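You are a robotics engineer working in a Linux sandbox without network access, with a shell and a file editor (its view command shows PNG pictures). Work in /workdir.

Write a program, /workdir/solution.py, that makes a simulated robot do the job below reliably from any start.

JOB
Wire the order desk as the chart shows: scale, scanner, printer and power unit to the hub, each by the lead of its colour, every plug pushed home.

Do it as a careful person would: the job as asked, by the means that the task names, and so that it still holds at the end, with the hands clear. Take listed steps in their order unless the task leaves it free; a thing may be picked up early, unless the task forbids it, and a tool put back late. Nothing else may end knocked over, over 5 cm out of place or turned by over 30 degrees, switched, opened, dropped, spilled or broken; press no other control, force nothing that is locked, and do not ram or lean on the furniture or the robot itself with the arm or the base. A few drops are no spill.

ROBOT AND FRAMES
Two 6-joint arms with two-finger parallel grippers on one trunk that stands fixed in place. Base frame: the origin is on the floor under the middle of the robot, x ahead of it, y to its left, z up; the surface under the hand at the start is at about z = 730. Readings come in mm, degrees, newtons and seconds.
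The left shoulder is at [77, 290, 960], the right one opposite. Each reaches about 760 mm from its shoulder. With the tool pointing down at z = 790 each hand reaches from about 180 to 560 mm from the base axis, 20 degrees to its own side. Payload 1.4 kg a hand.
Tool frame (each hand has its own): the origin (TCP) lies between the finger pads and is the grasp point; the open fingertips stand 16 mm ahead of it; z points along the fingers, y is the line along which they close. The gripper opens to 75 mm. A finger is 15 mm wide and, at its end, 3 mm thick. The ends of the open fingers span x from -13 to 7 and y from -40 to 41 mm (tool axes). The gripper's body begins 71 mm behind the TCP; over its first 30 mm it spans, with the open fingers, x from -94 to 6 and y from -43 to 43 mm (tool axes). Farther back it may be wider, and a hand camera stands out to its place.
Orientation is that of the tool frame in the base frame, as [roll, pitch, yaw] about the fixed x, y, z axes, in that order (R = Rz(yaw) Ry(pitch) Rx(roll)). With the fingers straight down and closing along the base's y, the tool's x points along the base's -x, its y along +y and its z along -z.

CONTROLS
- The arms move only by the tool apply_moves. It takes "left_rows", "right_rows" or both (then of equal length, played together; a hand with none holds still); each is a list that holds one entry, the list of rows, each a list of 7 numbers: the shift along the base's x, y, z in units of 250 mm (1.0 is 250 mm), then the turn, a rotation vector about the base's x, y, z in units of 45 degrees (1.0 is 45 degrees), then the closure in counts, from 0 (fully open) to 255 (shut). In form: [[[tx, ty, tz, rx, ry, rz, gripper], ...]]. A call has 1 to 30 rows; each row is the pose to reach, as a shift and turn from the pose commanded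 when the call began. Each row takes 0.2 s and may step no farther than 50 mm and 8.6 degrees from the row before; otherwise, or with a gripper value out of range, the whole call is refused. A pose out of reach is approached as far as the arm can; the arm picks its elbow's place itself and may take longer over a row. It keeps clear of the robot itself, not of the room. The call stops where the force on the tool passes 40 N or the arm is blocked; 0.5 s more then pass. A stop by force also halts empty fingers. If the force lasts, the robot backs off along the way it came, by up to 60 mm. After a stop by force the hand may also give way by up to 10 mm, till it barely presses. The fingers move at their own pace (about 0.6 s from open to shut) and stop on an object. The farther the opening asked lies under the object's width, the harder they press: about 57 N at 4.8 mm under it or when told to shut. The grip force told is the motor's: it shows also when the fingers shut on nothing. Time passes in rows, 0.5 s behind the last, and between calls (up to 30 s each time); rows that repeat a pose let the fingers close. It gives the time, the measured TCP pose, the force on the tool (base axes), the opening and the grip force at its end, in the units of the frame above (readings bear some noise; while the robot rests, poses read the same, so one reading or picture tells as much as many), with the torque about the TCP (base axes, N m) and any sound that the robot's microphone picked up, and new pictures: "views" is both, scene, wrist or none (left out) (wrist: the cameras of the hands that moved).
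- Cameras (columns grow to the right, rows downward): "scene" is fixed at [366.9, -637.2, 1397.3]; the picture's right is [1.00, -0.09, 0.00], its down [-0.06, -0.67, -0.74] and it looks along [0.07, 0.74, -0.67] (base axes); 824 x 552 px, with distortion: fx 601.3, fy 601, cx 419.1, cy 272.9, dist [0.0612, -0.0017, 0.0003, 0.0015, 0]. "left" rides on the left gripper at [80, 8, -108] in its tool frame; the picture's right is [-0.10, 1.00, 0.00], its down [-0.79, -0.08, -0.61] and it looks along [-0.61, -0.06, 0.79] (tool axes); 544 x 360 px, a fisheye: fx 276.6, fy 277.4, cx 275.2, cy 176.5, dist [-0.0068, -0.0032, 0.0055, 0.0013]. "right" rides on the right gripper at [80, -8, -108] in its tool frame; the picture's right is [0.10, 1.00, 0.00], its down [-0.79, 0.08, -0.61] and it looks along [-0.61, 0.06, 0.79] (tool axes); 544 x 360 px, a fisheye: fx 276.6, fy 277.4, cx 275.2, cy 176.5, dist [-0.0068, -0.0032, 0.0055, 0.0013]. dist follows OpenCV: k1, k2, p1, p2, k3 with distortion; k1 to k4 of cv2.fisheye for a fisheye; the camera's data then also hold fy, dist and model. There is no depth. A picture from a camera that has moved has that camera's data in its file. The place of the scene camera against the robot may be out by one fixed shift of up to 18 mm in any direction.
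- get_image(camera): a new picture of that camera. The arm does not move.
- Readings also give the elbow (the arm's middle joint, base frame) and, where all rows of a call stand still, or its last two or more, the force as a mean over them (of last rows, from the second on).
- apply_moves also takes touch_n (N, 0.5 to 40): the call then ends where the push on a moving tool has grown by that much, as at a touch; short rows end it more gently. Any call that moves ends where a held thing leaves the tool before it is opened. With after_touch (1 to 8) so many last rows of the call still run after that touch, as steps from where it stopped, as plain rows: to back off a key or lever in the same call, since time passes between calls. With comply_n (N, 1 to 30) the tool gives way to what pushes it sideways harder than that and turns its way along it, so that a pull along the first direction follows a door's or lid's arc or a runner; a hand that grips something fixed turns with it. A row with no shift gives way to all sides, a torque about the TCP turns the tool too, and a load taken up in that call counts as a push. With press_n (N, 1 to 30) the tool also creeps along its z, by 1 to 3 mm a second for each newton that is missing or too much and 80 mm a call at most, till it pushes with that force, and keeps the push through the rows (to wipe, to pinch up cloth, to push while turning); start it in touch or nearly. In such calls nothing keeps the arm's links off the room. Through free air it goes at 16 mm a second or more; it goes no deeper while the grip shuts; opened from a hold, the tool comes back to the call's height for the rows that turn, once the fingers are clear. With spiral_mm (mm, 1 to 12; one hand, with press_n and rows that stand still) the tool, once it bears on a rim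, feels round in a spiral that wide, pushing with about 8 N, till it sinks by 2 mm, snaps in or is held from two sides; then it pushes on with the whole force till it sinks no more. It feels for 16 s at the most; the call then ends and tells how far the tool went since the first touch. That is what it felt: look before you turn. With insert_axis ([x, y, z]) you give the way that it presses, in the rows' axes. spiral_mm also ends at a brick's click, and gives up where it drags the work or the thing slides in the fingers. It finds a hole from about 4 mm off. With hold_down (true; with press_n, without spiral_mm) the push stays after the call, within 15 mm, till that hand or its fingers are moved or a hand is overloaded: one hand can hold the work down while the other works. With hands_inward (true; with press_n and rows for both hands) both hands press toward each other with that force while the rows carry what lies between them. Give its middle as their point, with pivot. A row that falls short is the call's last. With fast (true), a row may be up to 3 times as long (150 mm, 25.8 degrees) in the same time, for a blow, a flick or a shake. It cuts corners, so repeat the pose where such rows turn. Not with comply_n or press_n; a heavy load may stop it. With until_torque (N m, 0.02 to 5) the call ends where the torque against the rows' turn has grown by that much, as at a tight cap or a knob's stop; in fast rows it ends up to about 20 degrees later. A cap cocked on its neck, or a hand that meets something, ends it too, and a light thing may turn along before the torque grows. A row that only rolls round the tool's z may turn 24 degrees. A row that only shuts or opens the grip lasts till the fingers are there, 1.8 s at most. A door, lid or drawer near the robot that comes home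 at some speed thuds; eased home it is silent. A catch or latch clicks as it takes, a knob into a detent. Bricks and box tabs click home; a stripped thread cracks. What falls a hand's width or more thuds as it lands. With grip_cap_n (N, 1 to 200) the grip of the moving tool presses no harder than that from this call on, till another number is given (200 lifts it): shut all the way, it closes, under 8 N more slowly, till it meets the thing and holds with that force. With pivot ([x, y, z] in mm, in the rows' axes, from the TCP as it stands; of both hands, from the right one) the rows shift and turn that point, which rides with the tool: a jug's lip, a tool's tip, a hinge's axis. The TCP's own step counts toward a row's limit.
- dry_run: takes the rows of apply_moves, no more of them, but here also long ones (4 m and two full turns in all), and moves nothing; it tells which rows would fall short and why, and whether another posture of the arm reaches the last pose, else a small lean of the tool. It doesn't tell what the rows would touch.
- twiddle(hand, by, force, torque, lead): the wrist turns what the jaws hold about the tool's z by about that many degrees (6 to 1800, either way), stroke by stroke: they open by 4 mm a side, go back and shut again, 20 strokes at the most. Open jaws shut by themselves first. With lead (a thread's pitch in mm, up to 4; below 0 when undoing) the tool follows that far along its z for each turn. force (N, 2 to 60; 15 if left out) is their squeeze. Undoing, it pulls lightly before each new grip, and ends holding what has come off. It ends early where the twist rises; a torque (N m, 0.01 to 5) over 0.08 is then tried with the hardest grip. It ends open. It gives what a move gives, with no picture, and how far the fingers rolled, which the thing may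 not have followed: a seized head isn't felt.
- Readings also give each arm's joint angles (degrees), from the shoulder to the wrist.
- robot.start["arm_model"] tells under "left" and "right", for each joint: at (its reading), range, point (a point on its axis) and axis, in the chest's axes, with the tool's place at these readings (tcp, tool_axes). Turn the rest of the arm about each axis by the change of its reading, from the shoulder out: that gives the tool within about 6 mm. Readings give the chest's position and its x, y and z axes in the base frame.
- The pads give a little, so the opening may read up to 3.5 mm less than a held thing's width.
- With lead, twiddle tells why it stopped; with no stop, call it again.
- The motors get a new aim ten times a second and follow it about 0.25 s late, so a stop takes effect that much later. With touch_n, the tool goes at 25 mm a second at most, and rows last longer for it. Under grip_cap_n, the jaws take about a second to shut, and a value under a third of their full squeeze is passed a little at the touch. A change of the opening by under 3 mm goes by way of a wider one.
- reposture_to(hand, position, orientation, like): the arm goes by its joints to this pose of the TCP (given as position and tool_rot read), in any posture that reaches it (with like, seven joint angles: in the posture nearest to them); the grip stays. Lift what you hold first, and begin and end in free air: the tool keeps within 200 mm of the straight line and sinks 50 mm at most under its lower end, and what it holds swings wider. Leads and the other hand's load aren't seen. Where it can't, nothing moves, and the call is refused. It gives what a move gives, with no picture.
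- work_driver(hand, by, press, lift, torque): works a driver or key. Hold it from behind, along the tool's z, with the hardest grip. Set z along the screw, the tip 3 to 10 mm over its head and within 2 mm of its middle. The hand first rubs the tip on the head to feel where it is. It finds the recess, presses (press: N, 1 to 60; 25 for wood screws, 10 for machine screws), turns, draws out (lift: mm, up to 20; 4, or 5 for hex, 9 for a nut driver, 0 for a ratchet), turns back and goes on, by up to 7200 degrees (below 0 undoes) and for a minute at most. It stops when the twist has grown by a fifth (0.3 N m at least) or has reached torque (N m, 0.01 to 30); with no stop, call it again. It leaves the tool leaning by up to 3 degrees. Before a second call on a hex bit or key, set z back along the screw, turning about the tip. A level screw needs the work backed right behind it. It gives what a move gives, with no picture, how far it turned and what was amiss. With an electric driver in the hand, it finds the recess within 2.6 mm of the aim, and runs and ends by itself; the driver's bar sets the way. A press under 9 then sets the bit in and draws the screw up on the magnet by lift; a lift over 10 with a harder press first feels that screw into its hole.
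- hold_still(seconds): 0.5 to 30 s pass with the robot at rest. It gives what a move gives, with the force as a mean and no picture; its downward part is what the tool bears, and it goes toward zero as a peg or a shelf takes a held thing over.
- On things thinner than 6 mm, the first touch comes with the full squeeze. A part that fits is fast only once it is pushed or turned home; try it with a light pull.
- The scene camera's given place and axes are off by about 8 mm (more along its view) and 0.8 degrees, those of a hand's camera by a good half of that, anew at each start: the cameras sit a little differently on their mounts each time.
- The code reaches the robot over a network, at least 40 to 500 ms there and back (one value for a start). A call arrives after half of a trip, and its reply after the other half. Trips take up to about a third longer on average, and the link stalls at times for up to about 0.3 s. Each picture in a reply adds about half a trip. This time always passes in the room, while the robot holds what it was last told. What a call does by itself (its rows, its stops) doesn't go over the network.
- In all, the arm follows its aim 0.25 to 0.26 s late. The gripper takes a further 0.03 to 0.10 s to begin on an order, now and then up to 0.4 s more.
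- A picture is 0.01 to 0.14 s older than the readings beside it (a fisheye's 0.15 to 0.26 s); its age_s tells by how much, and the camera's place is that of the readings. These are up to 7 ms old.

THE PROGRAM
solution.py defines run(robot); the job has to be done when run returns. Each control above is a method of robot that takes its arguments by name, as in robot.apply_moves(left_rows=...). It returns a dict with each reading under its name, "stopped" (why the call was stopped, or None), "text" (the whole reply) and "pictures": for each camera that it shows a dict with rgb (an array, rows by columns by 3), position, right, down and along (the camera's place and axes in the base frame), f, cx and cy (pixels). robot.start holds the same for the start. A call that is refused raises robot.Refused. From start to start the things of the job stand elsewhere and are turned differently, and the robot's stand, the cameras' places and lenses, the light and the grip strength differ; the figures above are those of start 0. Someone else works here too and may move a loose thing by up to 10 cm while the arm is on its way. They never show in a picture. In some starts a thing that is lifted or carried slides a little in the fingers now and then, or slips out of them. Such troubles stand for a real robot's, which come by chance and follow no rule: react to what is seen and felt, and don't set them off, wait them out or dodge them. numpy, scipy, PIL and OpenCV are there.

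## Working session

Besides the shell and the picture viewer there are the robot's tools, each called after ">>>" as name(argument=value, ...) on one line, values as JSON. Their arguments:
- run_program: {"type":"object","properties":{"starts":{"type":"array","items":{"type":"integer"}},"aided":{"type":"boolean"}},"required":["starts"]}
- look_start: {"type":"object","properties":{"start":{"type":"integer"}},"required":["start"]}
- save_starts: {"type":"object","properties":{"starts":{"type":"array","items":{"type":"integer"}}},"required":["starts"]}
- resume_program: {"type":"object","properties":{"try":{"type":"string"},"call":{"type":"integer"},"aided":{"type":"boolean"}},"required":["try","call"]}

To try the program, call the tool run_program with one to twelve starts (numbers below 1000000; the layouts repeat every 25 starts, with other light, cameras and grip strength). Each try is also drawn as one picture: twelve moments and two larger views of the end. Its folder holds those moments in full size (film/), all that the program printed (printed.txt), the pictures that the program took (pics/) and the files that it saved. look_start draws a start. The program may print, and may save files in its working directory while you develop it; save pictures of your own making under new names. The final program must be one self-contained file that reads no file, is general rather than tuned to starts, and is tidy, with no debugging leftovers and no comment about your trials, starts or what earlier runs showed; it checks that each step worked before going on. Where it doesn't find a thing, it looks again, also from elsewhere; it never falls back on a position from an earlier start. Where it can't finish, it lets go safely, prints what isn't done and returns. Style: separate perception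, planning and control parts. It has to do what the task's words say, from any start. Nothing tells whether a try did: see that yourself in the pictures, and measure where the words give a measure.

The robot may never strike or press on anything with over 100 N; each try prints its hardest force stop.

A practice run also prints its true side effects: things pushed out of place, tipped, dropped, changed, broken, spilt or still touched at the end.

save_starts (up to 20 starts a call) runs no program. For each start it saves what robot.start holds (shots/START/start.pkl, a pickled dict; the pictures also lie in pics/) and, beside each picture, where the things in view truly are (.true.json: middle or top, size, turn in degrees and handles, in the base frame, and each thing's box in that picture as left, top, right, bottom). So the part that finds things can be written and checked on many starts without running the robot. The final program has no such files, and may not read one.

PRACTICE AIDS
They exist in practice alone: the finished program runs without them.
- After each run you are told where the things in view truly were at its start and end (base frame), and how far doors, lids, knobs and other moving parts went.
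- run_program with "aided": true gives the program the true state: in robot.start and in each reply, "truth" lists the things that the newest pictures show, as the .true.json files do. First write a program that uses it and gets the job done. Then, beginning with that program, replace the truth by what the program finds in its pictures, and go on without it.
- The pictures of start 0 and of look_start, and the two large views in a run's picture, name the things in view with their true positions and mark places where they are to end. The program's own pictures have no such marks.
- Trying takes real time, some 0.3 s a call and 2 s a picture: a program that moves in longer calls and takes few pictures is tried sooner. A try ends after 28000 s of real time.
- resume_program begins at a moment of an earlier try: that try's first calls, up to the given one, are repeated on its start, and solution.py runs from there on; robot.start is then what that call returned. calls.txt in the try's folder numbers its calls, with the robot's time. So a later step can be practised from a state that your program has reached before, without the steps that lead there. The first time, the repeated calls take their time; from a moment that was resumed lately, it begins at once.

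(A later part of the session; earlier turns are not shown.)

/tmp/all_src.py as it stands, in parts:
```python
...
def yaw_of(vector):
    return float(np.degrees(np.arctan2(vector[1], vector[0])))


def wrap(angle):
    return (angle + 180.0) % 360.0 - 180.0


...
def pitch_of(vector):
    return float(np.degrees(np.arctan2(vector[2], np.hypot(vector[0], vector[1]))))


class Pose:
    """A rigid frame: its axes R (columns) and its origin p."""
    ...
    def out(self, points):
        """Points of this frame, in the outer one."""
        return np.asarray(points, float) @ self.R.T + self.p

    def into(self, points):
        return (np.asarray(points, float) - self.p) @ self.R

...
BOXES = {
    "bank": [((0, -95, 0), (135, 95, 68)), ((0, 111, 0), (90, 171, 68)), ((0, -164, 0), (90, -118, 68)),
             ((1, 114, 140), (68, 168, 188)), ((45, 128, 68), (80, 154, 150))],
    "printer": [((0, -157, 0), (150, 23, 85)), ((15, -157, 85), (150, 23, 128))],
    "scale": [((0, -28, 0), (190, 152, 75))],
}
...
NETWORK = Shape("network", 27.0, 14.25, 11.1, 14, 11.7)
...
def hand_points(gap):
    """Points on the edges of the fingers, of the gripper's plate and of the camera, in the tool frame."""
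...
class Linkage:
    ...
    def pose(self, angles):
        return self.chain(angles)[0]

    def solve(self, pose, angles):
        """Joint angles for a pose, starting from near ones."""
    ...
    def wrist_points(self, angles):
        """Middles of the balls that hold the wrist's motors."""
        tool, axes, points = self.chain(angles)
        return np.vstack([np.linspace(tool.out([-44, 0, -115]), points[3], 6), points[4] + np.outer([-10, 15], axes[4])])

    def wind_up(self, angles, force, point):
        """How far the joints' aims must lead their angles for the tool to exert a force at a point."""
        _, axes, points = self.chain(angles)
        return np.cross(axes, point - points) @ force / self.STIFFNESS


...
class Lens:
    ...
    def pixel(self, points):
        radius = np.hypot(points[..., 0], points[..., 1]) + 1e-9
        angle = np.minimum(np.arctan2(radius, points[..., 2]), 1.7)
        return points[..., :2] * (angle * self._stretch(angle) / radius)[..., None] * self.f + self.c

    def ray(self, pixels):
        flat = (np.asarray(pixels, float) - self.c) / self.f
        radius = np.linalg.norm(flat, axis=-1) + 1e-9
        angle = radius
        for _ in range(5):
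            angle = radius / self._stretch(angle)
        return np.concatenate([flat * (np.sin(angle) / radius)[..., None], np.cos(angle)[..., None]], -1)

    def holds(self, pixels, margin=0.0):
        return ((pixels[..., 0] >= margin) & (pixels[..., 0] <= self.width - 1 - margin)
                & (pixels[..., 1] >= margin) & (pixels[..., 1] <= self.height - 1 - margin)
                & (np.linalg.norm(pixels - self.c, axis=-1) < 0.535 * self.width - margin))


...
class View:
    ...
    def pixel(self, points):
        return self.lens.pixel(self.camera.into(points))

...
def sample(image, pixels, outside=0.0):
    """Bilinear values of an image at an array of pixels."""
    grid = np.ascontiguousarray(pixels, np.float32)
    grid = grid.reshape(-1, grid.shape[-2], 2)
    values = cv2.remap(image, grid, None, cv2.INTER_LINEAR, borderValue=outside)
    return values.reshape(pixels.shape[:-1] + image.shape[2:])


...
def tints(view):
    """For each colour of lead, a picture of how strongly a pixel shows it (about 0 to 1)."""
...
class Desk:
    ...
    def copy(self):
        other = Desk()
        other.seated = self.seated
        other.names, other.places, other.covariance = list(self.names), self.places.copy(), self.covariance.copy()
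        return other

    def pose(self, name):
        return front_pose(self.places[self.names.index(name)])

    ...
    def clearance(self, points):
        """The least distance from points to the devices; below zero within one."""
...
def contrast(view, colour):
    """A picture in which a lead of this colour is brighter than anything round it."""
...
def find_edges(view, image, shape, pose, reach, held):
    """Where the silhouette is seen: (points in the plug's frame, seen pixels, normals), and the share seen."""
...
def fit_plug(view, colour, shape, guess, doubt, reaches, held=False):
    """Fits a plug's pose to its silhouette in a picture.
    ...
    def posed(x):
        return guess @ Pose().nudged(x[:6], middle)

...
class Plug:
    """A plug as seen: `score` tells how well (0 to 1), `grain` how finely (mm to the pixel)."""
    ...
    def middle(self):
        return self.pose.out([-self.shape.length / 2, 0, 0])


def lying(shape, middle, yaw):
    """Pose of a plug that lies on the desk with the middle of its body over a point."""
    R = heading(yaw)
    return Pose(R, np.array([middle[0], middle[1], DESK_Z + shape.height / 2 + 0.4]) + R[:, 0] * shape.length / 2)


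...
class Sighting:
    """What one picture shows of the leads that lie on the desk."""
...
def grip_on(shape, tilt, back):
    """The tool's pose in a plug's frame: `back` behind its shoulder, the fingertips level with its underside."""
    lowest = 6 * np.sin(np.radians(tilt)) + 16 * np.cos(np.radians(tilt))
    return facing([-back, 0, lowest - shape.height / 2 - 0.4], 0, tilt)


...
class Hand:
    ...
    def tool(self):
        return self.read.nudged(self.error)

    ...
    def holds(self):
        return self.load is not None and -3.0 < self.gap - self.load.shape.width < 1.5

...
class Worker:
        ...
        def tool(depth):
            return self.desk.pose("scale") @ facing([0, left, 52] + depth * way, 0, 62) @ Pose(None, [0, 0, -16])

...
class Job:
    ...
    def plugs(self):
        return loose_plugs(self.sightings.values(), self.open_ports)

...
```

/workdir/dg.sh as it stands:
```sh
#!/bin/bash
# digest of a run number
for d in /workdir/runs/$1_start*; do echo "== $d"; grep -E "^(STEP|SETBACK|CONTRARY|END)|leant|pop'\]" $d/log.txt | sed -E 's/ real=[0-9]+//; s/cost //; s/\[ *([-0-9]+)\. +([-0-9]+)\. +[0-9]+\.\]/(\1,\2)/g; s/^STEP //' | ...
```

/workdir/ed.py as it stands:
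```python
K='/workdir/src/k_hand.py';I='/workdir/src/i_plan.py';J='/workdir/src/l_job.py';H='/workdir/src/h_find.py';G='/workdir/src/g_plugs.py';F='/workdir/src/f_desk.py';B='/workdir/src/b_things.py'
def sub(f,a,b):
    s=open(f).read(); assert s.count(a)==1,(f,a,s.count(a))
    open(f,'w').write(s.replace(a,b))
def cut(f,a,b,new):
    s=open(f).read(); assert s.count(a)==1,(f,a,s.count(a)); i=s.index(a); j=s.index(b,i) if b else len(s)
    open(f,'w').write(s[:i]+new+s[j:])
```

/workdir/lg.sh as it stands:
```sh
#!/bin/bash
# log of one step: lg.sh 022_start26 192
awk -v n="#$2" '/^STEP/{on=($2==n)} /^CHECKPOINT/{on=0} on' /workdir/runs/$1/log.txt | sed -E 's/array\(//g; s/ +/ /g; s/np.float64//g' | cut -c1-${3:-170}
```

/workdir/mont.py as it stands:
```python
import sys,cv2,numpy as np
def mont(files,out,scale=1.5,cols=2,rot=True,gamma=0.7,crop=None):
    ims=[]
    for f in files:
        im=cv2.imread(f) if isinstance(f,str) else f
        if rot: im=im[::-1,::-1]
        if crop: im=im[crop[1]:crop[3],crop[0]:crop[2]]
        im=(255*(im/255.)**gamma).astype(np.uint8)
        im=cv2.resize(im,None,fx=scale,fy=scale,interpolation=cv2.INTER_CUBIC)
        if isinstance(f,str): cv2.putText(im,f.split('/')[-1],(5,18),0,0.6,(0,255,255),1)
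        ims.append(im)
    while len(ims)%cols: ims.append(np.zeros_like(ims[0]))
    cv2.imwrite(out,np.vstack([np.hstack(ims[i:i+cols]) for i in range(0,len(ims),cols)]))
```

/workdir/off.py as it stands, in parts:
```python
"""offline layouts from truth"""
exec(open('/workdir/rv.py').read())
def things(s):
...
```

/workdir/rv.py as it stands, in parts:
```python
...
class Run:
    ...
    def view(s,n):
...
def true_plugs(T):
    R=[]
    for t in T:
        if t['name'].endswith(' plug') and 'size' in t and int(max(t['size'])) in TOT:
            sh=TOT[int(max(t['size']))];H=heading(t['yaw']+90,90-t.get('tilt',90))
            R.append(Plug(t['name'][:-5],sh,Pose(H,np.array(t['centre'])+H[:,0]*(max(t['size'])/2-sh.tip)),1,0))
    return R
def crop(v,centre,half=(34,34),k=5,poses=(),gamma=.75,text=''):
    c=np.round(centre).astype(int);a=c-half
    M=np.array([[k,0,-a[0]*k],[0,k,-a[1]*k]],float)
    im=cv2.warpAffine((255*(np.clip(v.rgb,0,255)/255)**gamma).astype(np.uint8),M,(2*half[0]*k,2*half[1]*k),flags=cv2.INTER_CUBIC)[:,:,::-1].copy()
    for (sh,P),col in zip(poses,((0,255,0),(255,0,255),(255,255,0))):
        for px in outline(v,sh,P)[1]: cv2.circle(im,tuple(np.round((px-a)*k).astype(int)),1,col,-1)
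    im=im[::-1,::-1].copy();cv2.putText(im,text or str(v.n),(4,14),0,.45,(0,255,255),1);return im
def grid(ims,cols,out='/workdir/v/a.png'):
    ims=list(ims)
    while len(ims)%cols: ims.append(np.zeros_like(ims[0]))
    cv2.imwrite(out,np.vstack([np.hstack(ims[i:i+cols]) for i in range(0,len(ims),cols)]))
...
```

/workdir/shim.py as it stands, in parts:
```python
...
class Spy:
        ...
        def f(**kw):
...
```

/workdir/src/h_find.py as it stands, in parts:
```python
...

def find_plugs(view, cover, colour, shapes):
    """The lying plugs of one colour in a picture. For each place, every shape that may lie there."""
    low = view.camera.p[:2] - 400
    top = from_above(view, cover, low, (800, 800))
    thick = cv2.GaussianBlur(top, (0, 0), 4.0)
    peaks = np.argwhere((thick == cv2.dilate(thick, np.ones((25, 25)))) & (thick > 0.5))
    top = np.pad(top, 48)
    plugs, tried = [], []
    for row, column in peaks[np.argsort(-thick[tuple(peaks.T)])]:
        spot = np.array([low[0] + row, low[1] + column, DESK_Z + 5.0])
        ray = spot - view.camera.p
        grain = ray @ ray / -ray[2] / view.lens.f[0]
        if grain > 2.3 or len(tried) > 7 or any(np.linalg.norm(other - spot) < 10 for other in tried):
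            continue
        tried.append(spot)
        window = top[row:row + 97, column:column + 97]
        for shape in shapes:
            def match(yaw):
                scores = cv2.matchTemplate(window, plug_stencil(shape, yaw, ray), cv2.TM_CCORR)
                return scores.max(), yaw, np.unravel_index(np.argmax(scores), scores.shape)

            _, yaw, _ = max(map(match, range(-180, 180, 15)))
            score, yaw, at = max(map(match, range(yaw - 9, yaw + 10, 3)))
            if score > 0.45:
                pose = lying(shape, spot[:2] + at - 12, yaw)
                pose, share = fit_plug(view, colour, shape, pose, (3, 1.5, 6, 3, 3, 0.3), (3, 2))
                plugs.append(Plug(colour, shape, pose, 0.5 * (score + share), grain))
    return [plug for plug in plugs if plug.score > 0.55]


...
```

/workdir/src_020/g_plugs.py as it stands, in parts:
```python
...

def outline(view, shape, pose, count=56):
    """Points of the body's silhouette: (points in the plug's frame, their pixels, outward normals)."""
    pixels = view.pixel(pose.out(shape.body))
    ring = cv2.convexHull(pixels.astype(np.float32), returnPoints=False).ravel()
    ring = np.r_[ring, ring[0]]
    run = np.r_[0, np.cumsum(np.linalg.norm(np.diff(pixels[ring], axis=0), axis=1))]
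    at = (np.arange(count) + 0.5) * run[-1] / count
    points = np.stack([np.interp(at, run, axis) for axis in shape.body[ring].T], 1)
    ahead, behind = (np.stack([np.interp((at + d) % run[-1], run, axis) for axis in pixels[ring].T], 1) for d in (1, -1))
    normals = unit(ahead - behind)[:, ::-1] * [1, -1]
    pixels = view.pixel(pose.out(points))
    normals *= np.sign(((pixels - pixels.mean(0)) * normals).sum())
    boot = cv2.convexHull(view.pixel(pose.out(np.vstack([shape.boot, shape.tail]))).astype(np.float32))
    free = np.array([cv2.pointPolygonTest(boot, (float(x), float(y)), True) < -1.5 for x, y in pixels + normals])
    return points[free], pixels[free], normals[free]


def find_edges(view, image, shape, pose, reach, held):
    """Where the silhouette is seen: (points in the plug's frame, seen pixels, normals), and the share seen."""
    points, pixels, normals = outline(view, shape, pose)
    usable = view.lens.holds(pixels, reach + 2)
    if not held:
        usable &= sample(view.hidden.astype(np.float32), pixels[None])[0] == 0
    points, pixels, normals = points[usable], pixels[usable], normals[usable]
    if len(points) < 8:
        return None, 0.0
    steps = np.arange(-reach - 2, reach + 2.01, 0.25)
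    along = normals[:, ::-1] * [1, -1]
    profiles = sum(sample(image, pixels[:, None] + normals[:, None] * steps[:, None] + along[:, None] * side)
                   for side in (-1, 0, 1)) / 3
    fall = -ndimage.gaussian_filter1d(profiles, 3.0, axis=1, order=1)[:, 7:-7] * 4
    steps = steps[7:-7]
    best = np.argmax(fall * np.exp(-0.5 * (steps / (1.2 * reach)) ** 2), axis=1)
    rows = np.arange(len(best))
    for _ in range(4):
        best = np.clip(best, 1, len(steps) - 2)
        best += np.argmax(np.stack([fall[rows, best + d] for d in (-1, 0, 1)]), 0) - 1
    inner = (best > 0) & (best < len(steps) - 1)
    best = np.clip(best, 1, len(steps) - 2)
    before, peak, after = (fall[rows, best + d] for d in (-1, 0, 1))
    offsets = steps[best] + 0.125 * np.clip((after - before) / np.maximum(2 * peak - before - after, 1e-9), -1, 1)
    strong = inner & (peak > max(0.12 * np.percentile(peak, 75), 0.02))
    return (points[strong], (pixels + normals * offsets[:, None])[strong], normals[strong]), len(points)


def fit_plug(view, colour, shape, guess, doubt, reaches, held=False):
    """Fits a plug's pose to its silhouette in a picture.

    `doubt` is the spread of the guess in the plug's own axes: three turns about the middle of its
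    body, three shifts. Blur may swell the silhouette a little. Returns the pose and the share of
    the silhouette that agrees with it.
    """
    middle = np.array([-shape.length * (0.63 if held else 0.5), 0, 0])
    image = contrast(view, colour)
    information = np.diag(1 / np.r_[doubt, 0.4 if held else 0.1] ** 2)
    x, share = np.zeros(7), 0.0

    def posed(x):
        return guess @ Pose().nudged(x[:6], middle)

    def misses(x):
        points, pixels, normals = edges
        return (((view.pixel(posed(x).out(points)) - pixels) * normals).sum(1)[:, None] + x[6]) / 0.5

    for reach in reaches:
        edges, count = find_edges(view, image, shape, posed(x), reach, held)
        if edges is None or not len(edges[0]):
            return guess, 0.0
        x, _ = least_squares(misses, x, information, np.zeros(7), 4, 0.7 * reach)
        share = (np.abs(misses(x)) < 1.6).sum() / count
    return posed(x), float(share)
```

```bash
cd /workdir && ./lg.sh 022_start26 46 | tail -14; ./lg.sh 022_start36 195 | tail -14; ./lg.sh 022_start34 284 | tail -14; grep -B7 -A4 "#176 t" runs/022_start31/log.txt | cut -c1-150; grep -B4 -A2 "#17 t" runs/022_start38/log.txt | cut -c1-150
```

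```text
 #56 t=73 l 1 [356.8, -96.6, 745.6] F [-0.1, 0.6, 0.0] gap 15.8 
 look #57 l {'hub': 19} [ 0.01 -1.06 -0.03 0.62 2.59 0.63]
 taken gap 15.8 share 0.67 vs plan [-1.6 -0.9 0. ] [-0.2 0.8 -1.4] vs guess [-1. -0.9 0.9] [-0.2 0.5 -1.4]
 #58 t=74 l 3 [354.4, -91.4, 765.8] F [2.2, -1.7, -1.5] gap 15.8 
 #59 t=78 l 13 [362.9, 15.9, 801.0] F [-0.2, -0.6, 0.5] gap 15.8 
 look #60 l {'hub': 30, 'scanner': 9, 'power': 9, 'scale': 27} [-0.36 -0.61 -0.61 -1.48 -0.96 1.3 ]
 load gap 15.8 tight 0.67 [-0.2 0.1 -1.5] [-0.3 6.8 0.1] moved 1.7 loose 0.91 [-7.6 0.1 0.7] [-0.6 7.8 -0.4]
SETBACK the plug has slid in the fingers
 #61 t=80 l 6 [344.9, 39.4, 759.8] F [-0.6, -0.7, 0.9] gap 15.8 
 look #62 l {'hub': 26, 'scanner': 8, 'power': 8, 'scale': 15} [-0.35 -0.81 -0.41 -0.3 0.87 1.41]
 #63 t=82 l 3 [342.6, 36.3, 747.1] F [-0.2, 1.0, 1.0] gap 15.8 
 #64 t=83 l 3 [344.9, 37.4, 743.4] F [-1.0, 2.1, 2.5] gap 15.8 
 #65 t=84 l 1 [345.0, 38.5, 743.4] F [-0.4, 0.3, 1.2] gap 28.1 
 #66 t=85 l 5 [336.3, 37.5, 779.9] F [1.3, -1.5, -0.3] gap 28.1 
 #203 t=293 r 1 [356.2, -107.9, 737.5] F [-0.8, 0.4, 1.3] gap 14.1 
 look #204 r {'hub': 13, 'scanner': 6, 'power': 3, 'printer': 12, 'scale': 3} [ 0.4 -3.44 0.17 -1.81 1.96 9.29]
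 taken gap 14.1 share 0.82 vs plan [-0.6 0.5 -0.7] [-0.4 3.9 -1.5] vs guess [0.8 0.5 0.6] [-0.4 2.8 -1.5]
 #205 t=295 r 3 [347.8, -109.0, 758.0] F [0.8, -0.3, -2.0] gap 14.1 
 #206 t=298 r 9 [408.8, -31.2, 790.0] F [-0.8, 0.3, 1.1] gap 14.1 
 look #207 r {'hub': 22, 'scanner': 9, 'power': 8, 'printer': 13, 'scale': 16} [ 0.44 -3.05 0.23 -2.87 2.35 8.04]
 load gap 14.1 tight 0.84 [-0.1 0.1 -0.5] [-0.1 -2.5 0.5] moved 1.6 loose 0.80 [-1.3 -0.4 -4.2] [ 0.1 5.9 -0.7]
SETBACK the plug has slid in the fingers
 #208 t=300 r 5 [386.3, -31.0, 755.6] F [-1.0, -2.0, 0.8] gap 14.1 
 look #209 r {'hub': 10, 'scanner': 6, 'power': 9, 'printer': 9, 'scale': 13} [ 0.58 -3.13 0.34 -2.96 2.96 8.11]
 #210 t=302 r 3 [390.0, -29.4, 744.7] F [-0.4, -0.2, 0.0] gap 14.1 
 #211 t=303 r 3 [387.9, -29.0, 738.5] F [0.2, -0.1, 3.3] gap 14.1 
 #212 t=304 r 1 [389.0, -29.4, 738.6] F [-2.0, -0.3, 1.6] gap 25.9 
 #213 t=306 r 5 [381.0, -30.6, 774.7] F [-1.9, -2.0, 0.6] gap 25.9 
 #288 t=472 r 6 [513.7, -77.2, 770.6] F [-1.4, 0.0, 0.4] gap 26.4 
 #289 t=474 r 1 [513.8, -78.4, 770.7] F [-1.9, -0.5, 1.1] gap 13.9 
 look #290 r {'hub': 22, 'scanner': 7, 'power': 8, 'printer': 8} [ 3.09 -3.48 -1.59 -4.79 2.34 9.23]
 taken gap 13.9 share 0.76 vs plan [1.3 0.4 0.4] [-0.5 1. 1.4] vs guess [ 0.4 0.4 -0.1] [-0.5 0.7 1.4]
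 #291 t=476 r 4 [510.8, -75.6, 771.0] F [0.7, -1.0, 2.1] gap 13.9 
 pull 6.0 [10.78 3.48 0.62] False
 #292 t=478 r 4 [508.6, -76.4, 770.2] F [9.0, 0.1, 2.9] gap 13.9 
 pull 10.0 [ 9.64 2.82 -0.11] False
 #293 t=480 r 4 [509.7, -75.6, 772.1] F [1.7, 1.2, 0.7] gap 13.6 ['stopped in row 4 (right hand): the arm was blocked; the commanded pose is now the measured one']
 pull 14.0 [8.2 3.23 2.06] False
 #294 t=482 r 7 [455.7, -79.9, 746.6] F [-2.2, -1.9, 0.5] gap 13.9 ['heard: pop', 'stopped in row 7 (right hand): the force on the tool passed its limit at 40 N (the read
SETBACK stopped in row 7 (right hand): the force on the tool passed its limit at 40 N (the readings are from after the stop); the commanded pose is now the measured one
 #295 t=484 r 1 [454.6, -79.5, 746.5] F [0.1, 0.5, -0.3] gap 25.7 
 #296 t=485 r 5 [442.4, -82.7, 779.6] F [0.6, -0.5, -1.0] gap 25.7 
   look #171 r {'hub': 29, 'power': 2, 'printer': 6} [ 1.69 -0.72 -0.99 -2.7   0.78  3.39]
  sight [('network', 0.9, array([ 1.  , -0.74,  0.18]))]
    #172 t=228 r 2 [381.7, -247.7, 758.8] F [-1.7, -1.0, 0.7] gap 25.8 
    #173 t=228 r 2 [381.1, -248.0, 750.1] F [-0.3, -0.3, 1.8] gap 25.8 
   look #174 r {'hub': 23, 'printer': 4} [ 1.69 -1.01 -1.16 -2.53  0.28  3.18]
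  closer (0.96, array([-1.  , -0.08,  0.  ]))
    #175 t=230 r 4 [382.2, -247.5, 746.3] F [-0.8, -0.9, 3.6] gap 25.8 
    #176 t=231 r 3 [380.8, -248.3, 743.9] F [-0.7, -1.3, 1.4] gap 25.8 ['stopped in row 2 (right hand): the force on the tool passed its limit at 40 N
  down [ 1.41 -0.76  1.17] pitch -0.9
    #177 t=232 r 1 [381.1, -248.4, 744.0] F [-0.2, 0.0, -0.3] gap 14.0 
   look #178 r {'hub': 24, 'printer': 6} [ 1.72 -0.92 -1.13 -2.79  0.56  3.37]
  taken gap 14.0 share 0.84 vs plan [-1.4 -0.2 -1.1] [-0.   1.8 -0.3] vs guess [ 0.1 -0.2  0.5] [-0.   1.4 -0.3]
STEP shove
    #14 t=24 l 9 [434.6, 233.1, 782.2] F [0.2, -0.9, -0.1] gap 0.0 
   look #15 l {'scanner': 13, 'scale': 24} [ 1.3  -2.62 -0.61  1.97 -5.54 10.95]
    #16 t=27 l 6 [455.2, 247.3, 778.5] F [-0.2, -0.7, 0.9] gap 0.0 
    #17 t=30 l 10 [462.6, 264.2, 778.3] F [-0.8, -0.6, -0.2] gap 0.0 ['stopped in row 10 (left hand): the force on the tool passed its limit at 40 N (
    #18 t=32 l 6 [443.2, 235.7, 783.4] F [1.7, -1.1, -3.0] gap 0.0 
CHECKPOINT 18
```

```bash
cd /workdir && cat > /tmp/t4.py <<'EOF'
exec(open('/workdir/off.py').read())
r=Run('022_start28');v=r.view(33);D=v.desk
H=hand_points(28);P=v.tool.out(H)
for name in D.names:
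    loc=D.pose(name).into(P)
    for low,high in BOXES[name]:
        b=np.maximum(low-loc,loc-high);d=np.linalg.norm(np.maximum(b,0),axis=1)+np.minimum(b.max(1),0)
        i=d.argmin()
        if d[i]<30: print(name,low,high,d[i].round(1),H[i],loc[i])
L=LK['left'];a=L.solve(Pose(*v.l['read']),L.at);W=L.wrist_points(a);print(D.pose('bank').into(W),D.clearance(W),a)
print(v.tool.p,yaw_of(-v.tool.R[:,0]),pitch_of(v.tool.R[:,2]))
# release displacement
for side,y in(('right',-77),('right',-190),('left',170)):
  for x in(420,520):
    for tilt,back in((42,23),(50,27)):
        L=LK[side];T=Pose(None,[x+16,y,770])@grip_on(NETWORK,tilt,back);a=L.solve(T,L.at);out=[]
        for F in((-12,0,0),(-12,0,3),(-12,0,6)):
            T2=L.pose(a+L.wind_up(a,np.array(F,float),np.array([x+26,y,770.])));out.append((T2.p-T.p).round())
        print(side,x,y,tilt,out)
EOF
python /tmp/t4.py; grep -h -E "^   pull" runs/022*/log.txt runs/017_start3/log.txt | awk '$NF=="True"{print $2}' | sort | uniq -c; ls runs/022_start28/film | head -20
```

```text
bank (0, 111, 0) (90, 171, 68) 13.0 [-50. -32. -29.] [  6.55 183.44  71.91]
bank (1, 114, 140) (68, 168, 188) 2.9 [-88.38 -42.   -83.  ] [  3.72 168.65 137.19]
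[[ -59.75  178.89  127.72]
 [ -74.41  175.99  147.11]
 [ -89.08  173.09  166.5 ]
 [-103.74  170.2   185.89]
 [-118.4   167.3   205.27]
 [-133.07  164.4   224.66]
 [ -65.73  157.55  182.64]
 [ -45.71  155.53  197.47]] 47.6643726169847 [  6.07  41.76 115.37 -13.52 115.18  23.46]
[514.63 305.02 747.59] 23.73714300641116 -46.77433269350961
right 420 -77 42 [array([-72., -22., -38.]), array([-57., -13., -28.]), array([-43.,  -5., -17.])]
right 420 -77 50 [array([-61., -20., -41.]), array([-46., -10., -29.]), array([-32.,  -1., -15.])]
right 520 -77 42 [array([-78., -15., -45.]), array([-61.,  -6., -31.]), array([-44.,   2., -16.])]
right 520 -77 50 [array([-68., -13., -49.]), array([-50.,  -4., -33.]), array([-33.,   5., -15.])]
right 420 -190 42 [array([-86., -19., -42.]), array([-68., -14., -34.]), array([-51.,  -8., -25.])]
right 420 -190 50 [array([-75., -19., -46.]), array([-56., -13., -36.]), array([-38.,  -6., -23.])]
right 520 -190 42 [array([-87., -12., -48.]), array([-67.,  -7., -36.]), array([-48.,  -2., -23.])]
right 520 -190 50 [array([-77., -12., -53.]), array([-56.,  -6., -38.]), array([-36.,  -1., -22.])]
left 420 170 42 [array([-83.,  21., -42.]), array([-66.,  15., -33.]), array([-49.,   8., -23.])]
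left 420 170 50 [array([-72.,  21., -45.]), array([-54.,  13., -34.]), array([-37.,   6., -22.])]
left 520 170 42 [array([-85.,  13., -48.]), array([-66.,   7., -35.]), array([-47.,   2., -22.])]
left 520 170 50 [array([-76.,  13., -53.]), array([-55.,   6., -38.]), array([-35.,   0., -21.])]
     13 14.0
      2 17.0
00_0s.png
01_23s.png
02_50s.png
03_69s.png
04_95s.png
05_125s.png
06_158s.png
07_199s.png
08_249s.png
09_294s.png
10_367s.png
11_446s.png
```

```bash
cd /workdir && ./dg.sh 022 | sed -n '/start37/,/start38/p' | cut -c1-80; cat > /tmp/t5.py <<'EOF'
exec(open('/workdir/rv.py').read())
r=Run('022_start37');ns=[l['n'] for l in r.looks];print([n for n in ns if 205<n<280])
def im(n): 
    a=cv2.imread(r.files[n])[::-1,::-1].copy();cv2.putText(a,str(n),(4,14),0,.5,(0,255,255),1);return a
sel=[n for n in ns if 213<n<220][:2]+[230,232,236]+[n for n in ns if 240<n<246][:1]
grid([im(n) for n in sel],2)
EOF
python /tmp/t5.py
```

```text
== /workdir/runs/022_start37
#17 t=23 plug r/sca left tilt 50 3.2 (482,118) yaw -27 
#46 t=65 plug r/hub left tilt 46 2.0 (451,57) yaw -41 
#74 t=104 plug b/hub left tilt 42 2.0 (474,-28) yaw -2 
#104 t=148 plug y/sca left tilt 42 2.0 (452,372) yaw -6 
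#128 t=180 plug w/hub right tilt 42 2.4 (505,-83) yaw -11 
#161 t=226 plug w/pow right tilt 42 1.5 (492,-150) yaw -27 
#192 t=268 plug b/pri right tilt 42 1.2 (469,-198) yaw -26 
#217 t=301 plug y/hub left tilt 42 3.4 (434,190) yaw 27 
SETBACK something is in the hand's way
#245 t=338 plug y/hub right tilt 42 9.5 (464,76) yaw -21 
SETBACK the plug is not where it was seen
#254 t=352 move y/hub left tilt 20 11.7 (464,76) yaw -20 SPOT (478,70)
#276 t=380 plug y/hub left tilt 42 4.0 (462,75) yaw -19 
SETBACK the plug sits badly in the fingers
#298 t=408 move y/hub right tilt 35 4.8 (461,72) yaw -20 SPOT (478,70)
#321 t=437 plug y/hub right tilt 42 11.0 (464,72) yaw -18 
END t=492 {'snap': 8, 'pop': 0} []
== /workdir/runs/022_start38
[206, 215, 217, 220, 223, 226, 230, 232, 236, 242, 245, 248, 251, 254, 257, 260, 264, 267, 273, 276, 279]
```

View /workdir/v/a.png

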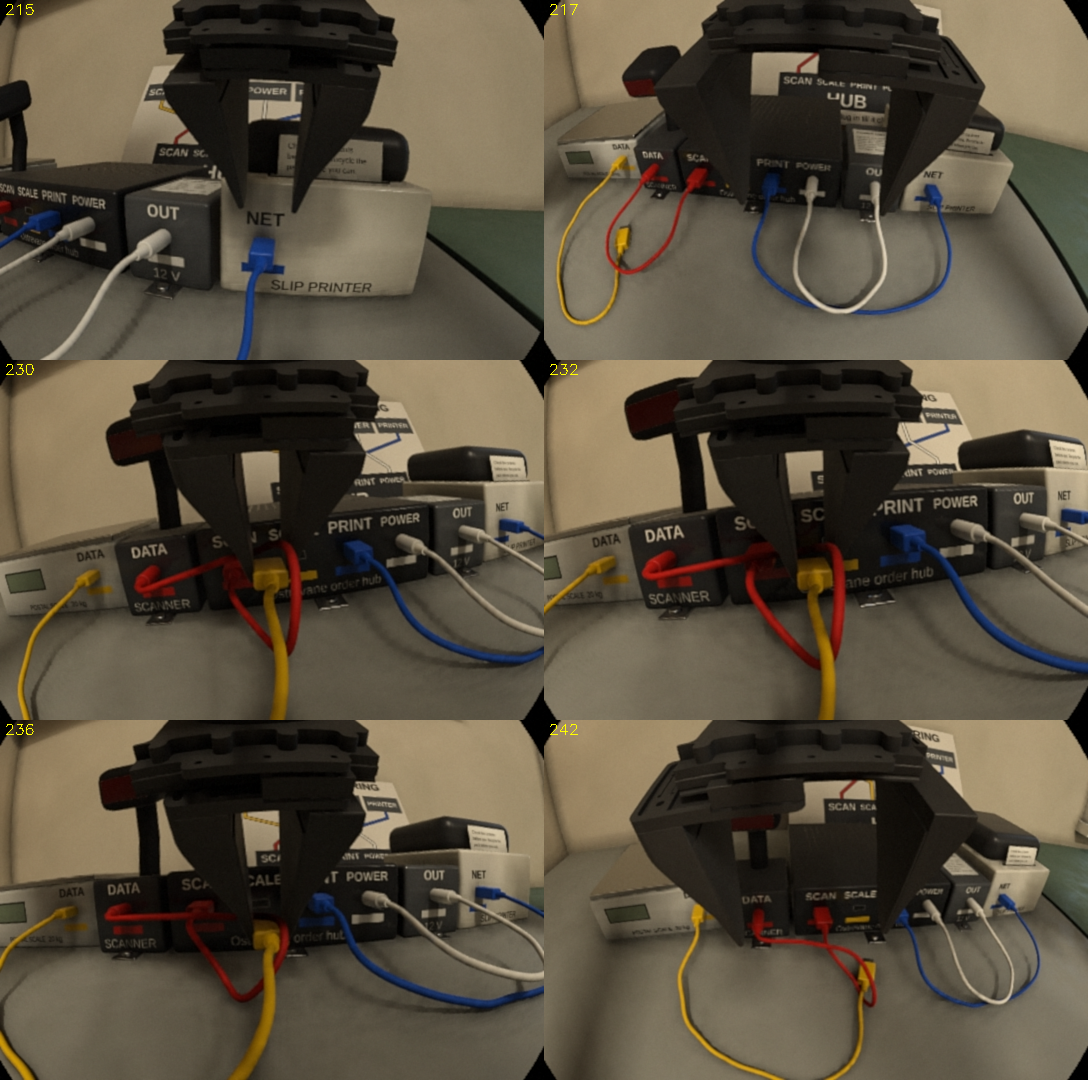

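```bash
cd /workdir && grep -E "options" runs/022_start37/log.txt | head -2 | cut -c1-260;  grep -E "options" runs/022_start33/log.txt | head -5 | cut -c1-200; ./dg.sh 022 | sed -n '/start33/,/start34/p' | cut -c1-80;  ./dg.sh 022 | sed -n '/start26/,/start27/p' | cut -c1-80 | head -16
```

```text
 options p:r/sca:l50=3.2 p:y/sca:l42=3.2 p:b/hub:l42=3.2 p:y/hub:l42=5.1 m:r/hub:l35=5.2 m:r/sca:l35=5.2 p:b/pri:r42=5.3 m:y/hub:l35=5.7 m:w/pow:r35=7.0 m:b/hub:l35=7.2
 options p:r/hub:l46=2.0 p:y/sca:l42=2.5 p:b/hub:l42=2.6 p:b/pri:r42=4.5 m:r/hub:l35=6.2 m:w/pow:r35=6.3 m:b/hub:l35=6.5 m:b/pri:r35=6.5 m:w/hub:l35=6.6 m:y/sca:l35=6.7
 options p:r/hub:l46=2.9 p:w/hub:r42=2.9 p:w/pow:r42=3.2 p:y/sca:l42=3.4 p:b/pri:r42=3.5 m:y/hub:l35=4.8 m:r/sca:l35=5.4 p:y/hub:l42=5.5 m:r/hub:l35=5.5 m:y/sca:l35=6.7
 options p:w/hub:r42=0.8 p:w/pow:r42=1.1 p:y/sca:l42=1.3 p:b/pri:r42=1.4 m:y/sca:l35=4.6 m:w/hub:l35=5.0 m:w/pow:l35=5.0 m:b/hub:r20=5.1 m:b/pri:r35=5.2 m:r/sca:l35=7.8
 options p:w/pow:r42=0.3 p:y/sca:l42=1.3 p:b/pri:r42=1.4 m:w/pow:l35=4.4 m:y/sca:l35=4.6 m:b/hub:r20=5.0 m:b/pri:r35=5.1 m:r/sca:l35=7.8 p:r/sca:l50=9.3 p:y/hub:l42=9.5
 options p:y/sca:l42=1.3 p:b/pri:r42=1.4 m:y/sca:l35=4.6 m:b/hub:r20=5.1 m:b/pri:r35=5.2 m:r/sca:l35=7.7 p:r/sca:l50=9.3 p:y/hub:l42=9.7 m:y/hub:l20=12.4
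 options p:b/pri:r42=1.2 m:b/hub:r20=4.9 m:b/pri:r35=5.0 p:y/hub:l42=7.0 m:y/hub:l20=10.0 m:r/sca:l35=12.0 p:r/sca:l50=12.0
== /workdir/runs/022_start33
#12 t=15 plug r/hub left tilt 46 2.9 (388,78) yaw 29 
#41 t=54 plug w/hub right tilt 42 0.8 (413,-15) yaw 10 
#71 t=93 plug w/pow right tilt 42 0.3 (432,-89) yaw -7 
#100 t=131 plug y/sca left tilt 42 1.3 (406,385) yaw 4 
#123 t=160 plug b/pri right tilt 42 1.2 (404,-283) yaw 29 
#148 t=194 unplug w/pow right tilt 42 7.0 (469,-90) yaw -0 SPOT (428,-70)
    #157 t=207 r 4 [401.3, -96.0, 752.1] F [-0.5, -1.6, 1.8] gap 10.2 ['heard: p
#172 t=228 plug w/pow right tilt 42 -0.0 (422,-78) yaw -11 
#199 t=263 unplug w/pow right tilt 42 9.7 (469,-90) yaw -0 SPOT (428,-70)
    #208 t=275 r 4 [402.7, -96.6, 750.1] F [1.5, 0.1, 3.9] gap 10.5 ['heard: pop
#223 t=297 plug w/pow right tilt 42 -0.0 (418,-77) yaw -12 
#250 t=331 move b/hub left tilt 20 4.2 (317,-125) yaw 8 SPOT (407,28)
#272 t=364 plug b/hub left tilt 42 0.1 (397,30) yaw 24 
#299 t=400 plug y/hub left tilt 42 6.6 (418,211) yaw 27 
SETBACK the fingers do not hold the plug
#315 t=425 plug y/hub right tilt 42 8.9 (414,211) yaw 31 
SETBACK the fingers do not get down to the plug
#329 t=446 move y/hub left tilt 20 8.6 (414,211) yaw 31 SPOT (428,74)
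SETBACK the fingers do not hold the plug
#345 t=471 plug y/hub left tilt 42 8.0 (409,215) yaw 34 
SETBACK the plug sits badly in the fingers
#368 t=501 plug r/sca left tilt 50 -0.2 (437,170) yaw -2 
#404 t=555 move y/hub right tilt 35 4.7 (415,75) yaw -10 SPOT (428,74)
#426 t=583 plug y/hub right tilt 42 4.8 (417,73) yaw -10 
END t=622 {'snap': 10, 'pop': 2} []
== /workdir/runs/022_start34
== /workdir/runs/022_start26
#17 t=21 plug r/sca left tilt 50 5.4 (406,-50) yaw -18 
#46 t=60 plug r/hub left tilt 46 5.8 (362,-100) yaw -63 
SETBACK the plug has slid in the fingers
#74 t=97 plug w/pow right tilt 42 5.1 (409,-84) yaw 2 
#104 t=139 plug w/hub right tilt 42 4.2 (375,-32) yaw 44 
#136 t=182 plug y/hub right tilt 42 4.1 (344,141) yaw -0 
#165 t=223 plug y/sca left tilt 42 3.9 (338,263) yaw 58 
#192 t=259 plug b/pri right tilt 42 3.9 (379,-383) yaw 6 
SETBACK the plug is out of reach
#197 t=265 plug r/hub right tilt 46 4.4 (385,15) yaw -17 
#223 t=299 plug b/hub right tilt 50 4.9 (353,-207) yaw 10 
SETBACK the plug is out of reach
#229 t=307 plug b/pri right tilt 42 6.5 (379,-382) yaw 6 
SETBACK the plug is out of reach
#233 t=312 move b/pri right tilt 20 7.4 (379,-382) yaw 7 SPOT (394,-280)
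```

```bash
cd /workdir && grep -E "^PLUGS|options" runs/022_start33/log.txt | sed -n '9,18p' | cut -c1-230; cat > /tmp/t5.py <<'EOF'
exec(open('/workdir/rv.py').read())
r=Run('022_start33');ns=[l['n'] for l in r.looks];print([n for n in ns if 140<n<150 or 160<n<174 or 290<n<303])
def im(n): 
    a=cv2.imread(r.files[n])[::-1,::-1].copy();cv2.putText(a,str(n),(4,14),0,.5,(0,255,255),1);return a
sel=[n for n in ns if 143<n<149][-2:]+[n for n in ns if 290<n<303][-2:]
grid([im(n) for n in sel],2)
EOF
python /tmp/t5.py
```

```text
PLUGS r/sca(409,190|20|0.85) y/hub(417,210|26|0.91) b/hub(319,-128|28|0.92) b/pri(404,-282|28|0.91) missing []
 options p:b/pri:r42=1.2 m:b/hub:r20=4.9 m:b/pri:r35=5.0 p:y/hub:l42=7.0 m:y/hub:l20=10.0 m:r/sca:l35=12.0 p:r/sca:l50=12.0
PLUGS r/sca(409,190|20|0.85) y/hub(417,210|26|0.91) b/hub(316,-124|-171|0.77) missing []
 options u:w/pow:r42=7.0 m:b/hub:l5=15.8 p:y/hub:l42=24.1 m:y/hub:l20=27.1 m:r/sca:l35=29.1 p:r/sca:l50=29.2
PLUGS r/sca(409,190|20|0.85) w/pow(421,-77|-10|0.88) y/hub(417,210|26|0.91) b/hub(317,-123|8|0.92) missing []
 options p:w/pow:r42=-0.0 m:w/pow:l35=4.1 m:b/hub:l20=4.2 p:y/hub:l42=6.9 m:y/hub:l20=9.9 m:r/sca:l35=11.7 p:r/sca:l50=11.8
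PLUGS r/sca(409,190|22|0.92) y/hub(417,210|26|0.91) b/hub(316,-124|-171|0.81) missing []
 options u:w/pow:r42=9.7 m:b/hub:l5=15.8 p:y/hub:l42=23.8 m:y/hub:l20=26.9 m:r/sca:l35=29.1 p:r/sca:l50=29.1
PLUGS r/sca(409,191|22|0.92) w/pow(418,-77|-11|0.88) y/hub(417,210|26|0.90) b/hub(317,-123|8|0.93) missing []
 options p:w/pow:r42=-0.0 m:w/pow:l35=4.1 m:b/hub:l20=4.2 p:y/hub:l42=6.7 m:y/hub:l20=9.7 m:r/sca:l35=12.0 p:r/sca:l50=12.1
[145, 148, 167, 170, 172, 294, 296, 299, 302]
```

```bash
cd /workdir && cat > ev_find.py <<'EOF'
"""detector vs truth on aided runs: python ev_find.py 022 [every]"""
exec(open('/workdir/rv.py').read())
import sys,time,os
res=[];t0=time.time();nv=0
for d in sorted(glob.glob('runs/%s_start*'%sys.argv[1]))[int(sys.argv[3])::2]:
    r=Run(os.path.basename(d));k=0
    for l in r.looks:
        if l['load'] or not l['located'] or 'bank' not in l['names']: continue
        k+=1
        if k%int(sys.argv[2]): continue
        v=r.view(l['n']);S=Sighting(v,v.desk);nv+=1
        TP=[p for p in true_plugs(l['truth']) if p.middle[2]<745]
        for p in TP:
            px=v.pixel(p.middle);ray=p.middle-v.camera.p;grain=ray@ray/-ray[2]/v.lens.f[0]
            if not v.lens.holds(px,20) or grain>2.1 or not S.clear[int(px[1]),int(px[0])]: continue
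            near=[q for q in S.plugs if q.colour==p.colour and q.shape is p.shape and np.linalg.norm(q.middle-p.middle)<20]
            b=max(near,key=lambda q:q.score,default=None)
            res.append((os.path.basename(d),l['n'],p.colour,p.middle,b and abs(wrap(yaw_of(b.pose.R[:,0])-yaw_of(p.pose.R[:,0]))),b and b.score,grain,l['gap']))
        for q in S.plugs:
            if not any(p.colour==q.colour and np.linalg.norm(q.middle-p.middle)<25 for p in true_plugs(l['truth'])): res.append((os.path.basename(d),l['n'],q.colour,q.middle,-1,q.score,q.grain,l['gap']))
pickle.dump((res,nv,time.time()-t0),open('/tmp/ev_find%s.pkl'%sys.argv[3],'wb'))
EOF
cat > ev_sum.py <<'EOF'
import pickle,numpy as np,collections
R=[];nv=0;t=0
for k in '01':
    a,b,c=pickle.load(open('/tmp/ev_find%s.pkl'%k,'rb'));R+=a;nv+=b;t+=c
C=collections.Counter((r[2],'miss' if r[4] is None else 'false' if r[4]==-1 else 'flip' if r[4]>90 else 'off' if r[4]>12 else 'ok') for r in R)
for c in('red','white','yellow','blue'): print(c,{k:C[c,k] for k in('ok','off','flip','miss','false')},'score %.2f'%np.mean([r[5] for r in R if r[2]==c and r[4] is not None and 0<=r[4]<12]),'false scores',np.sort([round(float(r[5]),2) for r in R if r[2]==c and r[4]==-1])[::-1][:5])
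print(nv,'views %.2f s each'%(t/nv))
EOF
export OMP_NUM_THREADS=1 OPENBLAS_NUM_THREADS=1; (python ev_find.py 022 2 0 & python ev_find.py 022 2 1; wait); python ev_sum.py
```

```text
red {'ok': 107, 'off': 0, 'flip': 2, 'miss': 0, 'false': 1} score 0.90 false scores [0.62]
white {'ok': 165, 'off': 0, 'flip': 6, 'miss': 11, 'false': 5} score 0.83 false scores [0.72 0.71 0.63 0.6  0.57]
yellow {'ok': 170, 'off': 0, 'flip': 3, 'miss': 1, 'false': 0} score 0.89 false scores []
blue {'ok': 134, 'off': 0, 'flip': 8, 'miss': 7, 'false': 0} score 0.86 false scores []
387 views 0.30 s each
```

```bash
cd /workdir && python - <<'EOF'
from ed import *
sub(H,'''            _, yaw, _ = max(map(match, range(-180, 180, 15)))
            score, yaw, at = max(map(match, range(yaw - 9, yaw + 10, 3)))
            if score > 0.45:
                pose = lying(shape, spot[:2] + at - 12, yaw)
                pose, share = fit_plug(view, colour, shape, pose, (3, 1.5, 6, 3, 3, 0.3), (3, 2))
                plugs.append(Plug(colour, shape, pose, 0.5 * (score + share), grain))
''','''            coarse = sorted(map(match, range(-180, 180, 15)), reverse=True)
            other_way = next(entry for entry in coarse if abs(wrap(entry[1] - coarse[0][1])) > 120)
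            fits = []
            for _, yaw, _ in (coarse[0], other_way):
                score, yaw, at = max(map(match, range(yaw - 9, yaw + 10, 3)))
                if score > 0.45:
                    pose = lying(shape, spot[:2] + at - 12, yaw)
                    pose, share = fit_plug(view, colour, shape, pose, (3, 1.5, 6, 3, 3, 0.3), (3, 2))
                    fits.append(Plug(colour, shape, pose, 0.5 * (score + share), grain))
            plugs += sorted(fits, key=lambda plug: plug.score)[-1:]
''')
sub(G,'''def outline(view''','''def crossed(view, colour):
    """The pixels in and next to things of the other bright colours, where this colour's edges cannot be seen."""
    others = np.max([tint for other, tint in tints(view).items() if other not in (colour, "white")], axis=0)
    return cv2.dilate((others > 0.25).astype(np.uint8), np.ones((5, 5), np.uint8)) > 0


def outline(view''')
sub(G,'def find_edges(view, image, shape, pose, reach, held):','def find_edges(view, image, blind, shape, pose, reach):')
sub(G,'''    usable = view.lens.holds(pixels, reach + 2)
    if not held:
        usable &= sample(view.hidden.astype(np.float32), pixels[None])[0] == 0
''','''    usable = view.lens.holds(pixels, reach + 2) & (sample(blind, pixels[None])[0] == 0)
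''')
sub(G,'''    image = contrast(view, colour)
''','''    image = contrast(view, colour)
    blind = ((view.hidden & (not held)) | crossed(view, colour)).astype(np.float32)
''')
sub(G,'find_edges(view, image, shape, posed(x), reach, held)','find_edges(view, image, blind, shape, posed(x), reach)')
EOF
export OMP_NUM_THREADS=1 OPENBLAS_NUM_THREADS=1; (python ev_find.py 022 2 0 & python ev_find.py 022 2 1; wait); python ev_sum.py
cat > ev_show.py <<'EOF'
exec(open('/workdir/rv.py').read())
R=sum((pickle.load(open('/tmp/ev_find%s.pkl'%k,'rb'))[0] for k in '01'),[])
bad=[r for r in R if r[4] is None or r[4]>12 or r[4]==-1];ims=[];runs={}
for d,n,col,m,e,sc,g,gap in bad[:35]:
    r=runs.setdefault(d,Run(d));v=r.view(n);S=Sighting(v,v.desk,[col]);near=[p for p in S.plugs if np.linalg.norm(p.middle-m)<25]
    ims.append(crop(v,v.pixel(m),(40,40),2,[(p.shape,p.pose) for p in near],text='%s %d %s %s'%(d[9:],n,'miss' if e is None else 'false' if e==-1 else 'flip','%.2f'%(sc or 0))))
grid(ims,7)
EOF
python ev_show.py
```

```text
red {'ok': 109, 'off': 0, 'flip': 0, 'miss': 0, 'false': 1} score 0.90 false scores [0.71]
white {'ok': 170, 'off': 0, 'flip': 4, 'miss': 8, 'false': 6} score 0.84 false scores [0.73 0.72 0.63 0.6  0.57]
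yellow {'ok': 173, 'off': 0, 'flip': 0, 'miss': 1, 'false': 0} score 0.89 false scores []
blue {'ok': 137, 'off': 0, 'flip': 8, 'miss': 4, 'false': 0} score 0.86 false scores []
387 views 0.34 s each
```

View /workdir/v/a.png

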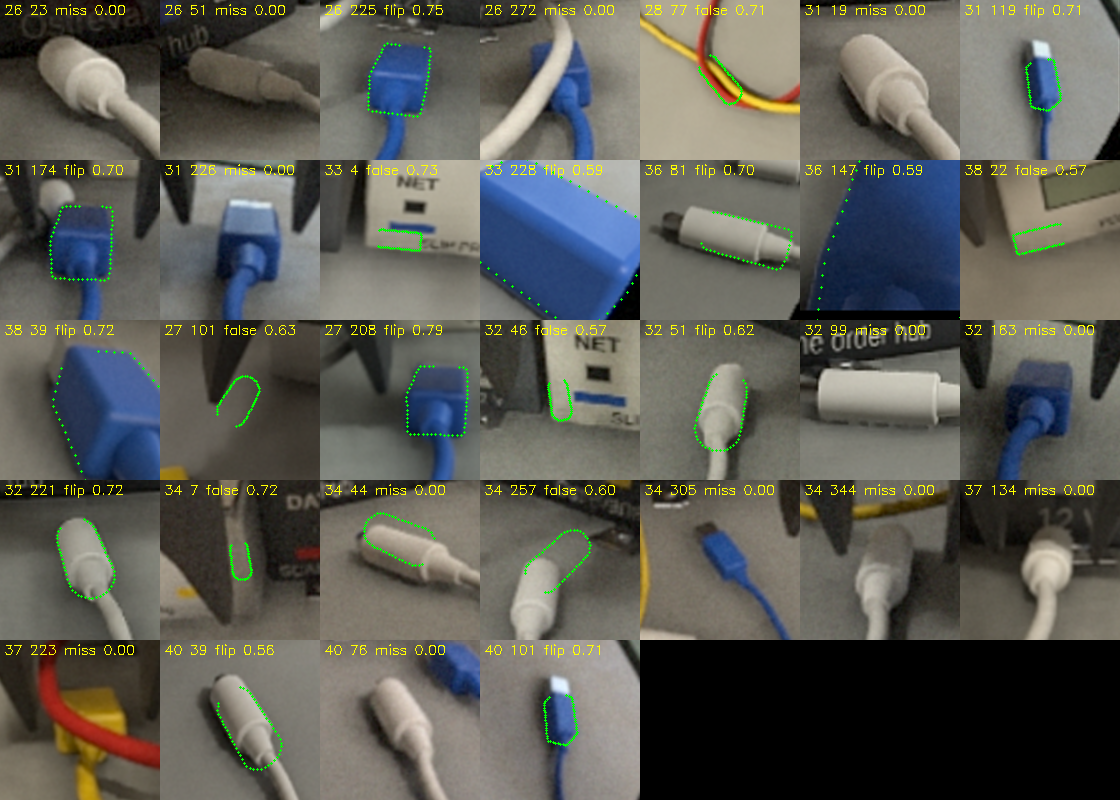

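```bash
cd /workdir && python - <<'EOF'
from ed import *
sub(H,'''def find_plugs(view''','''def trails(view, cover, shape, pose):
    """How plainly a lead leaves a plug at its rear and not at its tip: 1 if so, -1 if the other way round."""
    angles, radii = np.meshgrid(np.radians(np.arange(-44, 45, 2)), (33, 37, 41, 45))
    fan = np.stack([radii * np.cos(angles), radii * np.sin(angles), np.full(radii.shape, 2.0 - shape.height / 2)], -1)
    rear, tip = (sample(cover, view.pixel(pose.out(fan * [way, 1, 1] - [shape.length / 2, 0, 0]))).max(1).mean() for way in (-1, 1))
    return rear - tip


def find_plugs(view''')
sub(H,'''                    fits.append(Plug(colour, shape, pose, 0.5 * (score + share), grain))
            plugs += sorted(fits, key=lambda plug: plug.score)[-1:]
''','''                    score = 0.5 * (score + share) + 0.1 * (trails(view, cover, shape, pose) - 1)
                    fits.append(Plug(colour, shape, pose, score - 0.06 * (pose.R[0, 0] < -0.3), grain))
            plugs += sorted(fits, key=lambda plug: plug.score)[-1:]
''')
sub(H,'''                if score > 0.45:
                    pose = lying''','''                if score > 0.4:
                    pose = lying''')
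EOF
export OMP_NUM_THREADS=1 OPENBLAS_NUM_THREADS=1; (python ev_find.py 022 2 0 & python ev_find.py 022 2 1; wait); python ev_sum.py; python ev_show.py
```

```text
red {'ok': 109, 'off': 0, 'flip': 0, 'miss': 0, 'false': 1} score 0.89 false scores [0.58]
white {'ok': 167, 'off': 0, 'flip': 1, 'miss': 14, 'false': 4} score 0.82 false scores [0.64 0.63 0.57 0.57]
yellow {'ok': 172, 'off': 0, 'flip': 0, 'miss': 2, 'false': 0} score 0.88 false scores []
blue {'ok': 139, 'off': 0, 'flip': 2, 'miss': 8, 'false': 0} score 0.83 false scores []
387 views 0.33 s each
```

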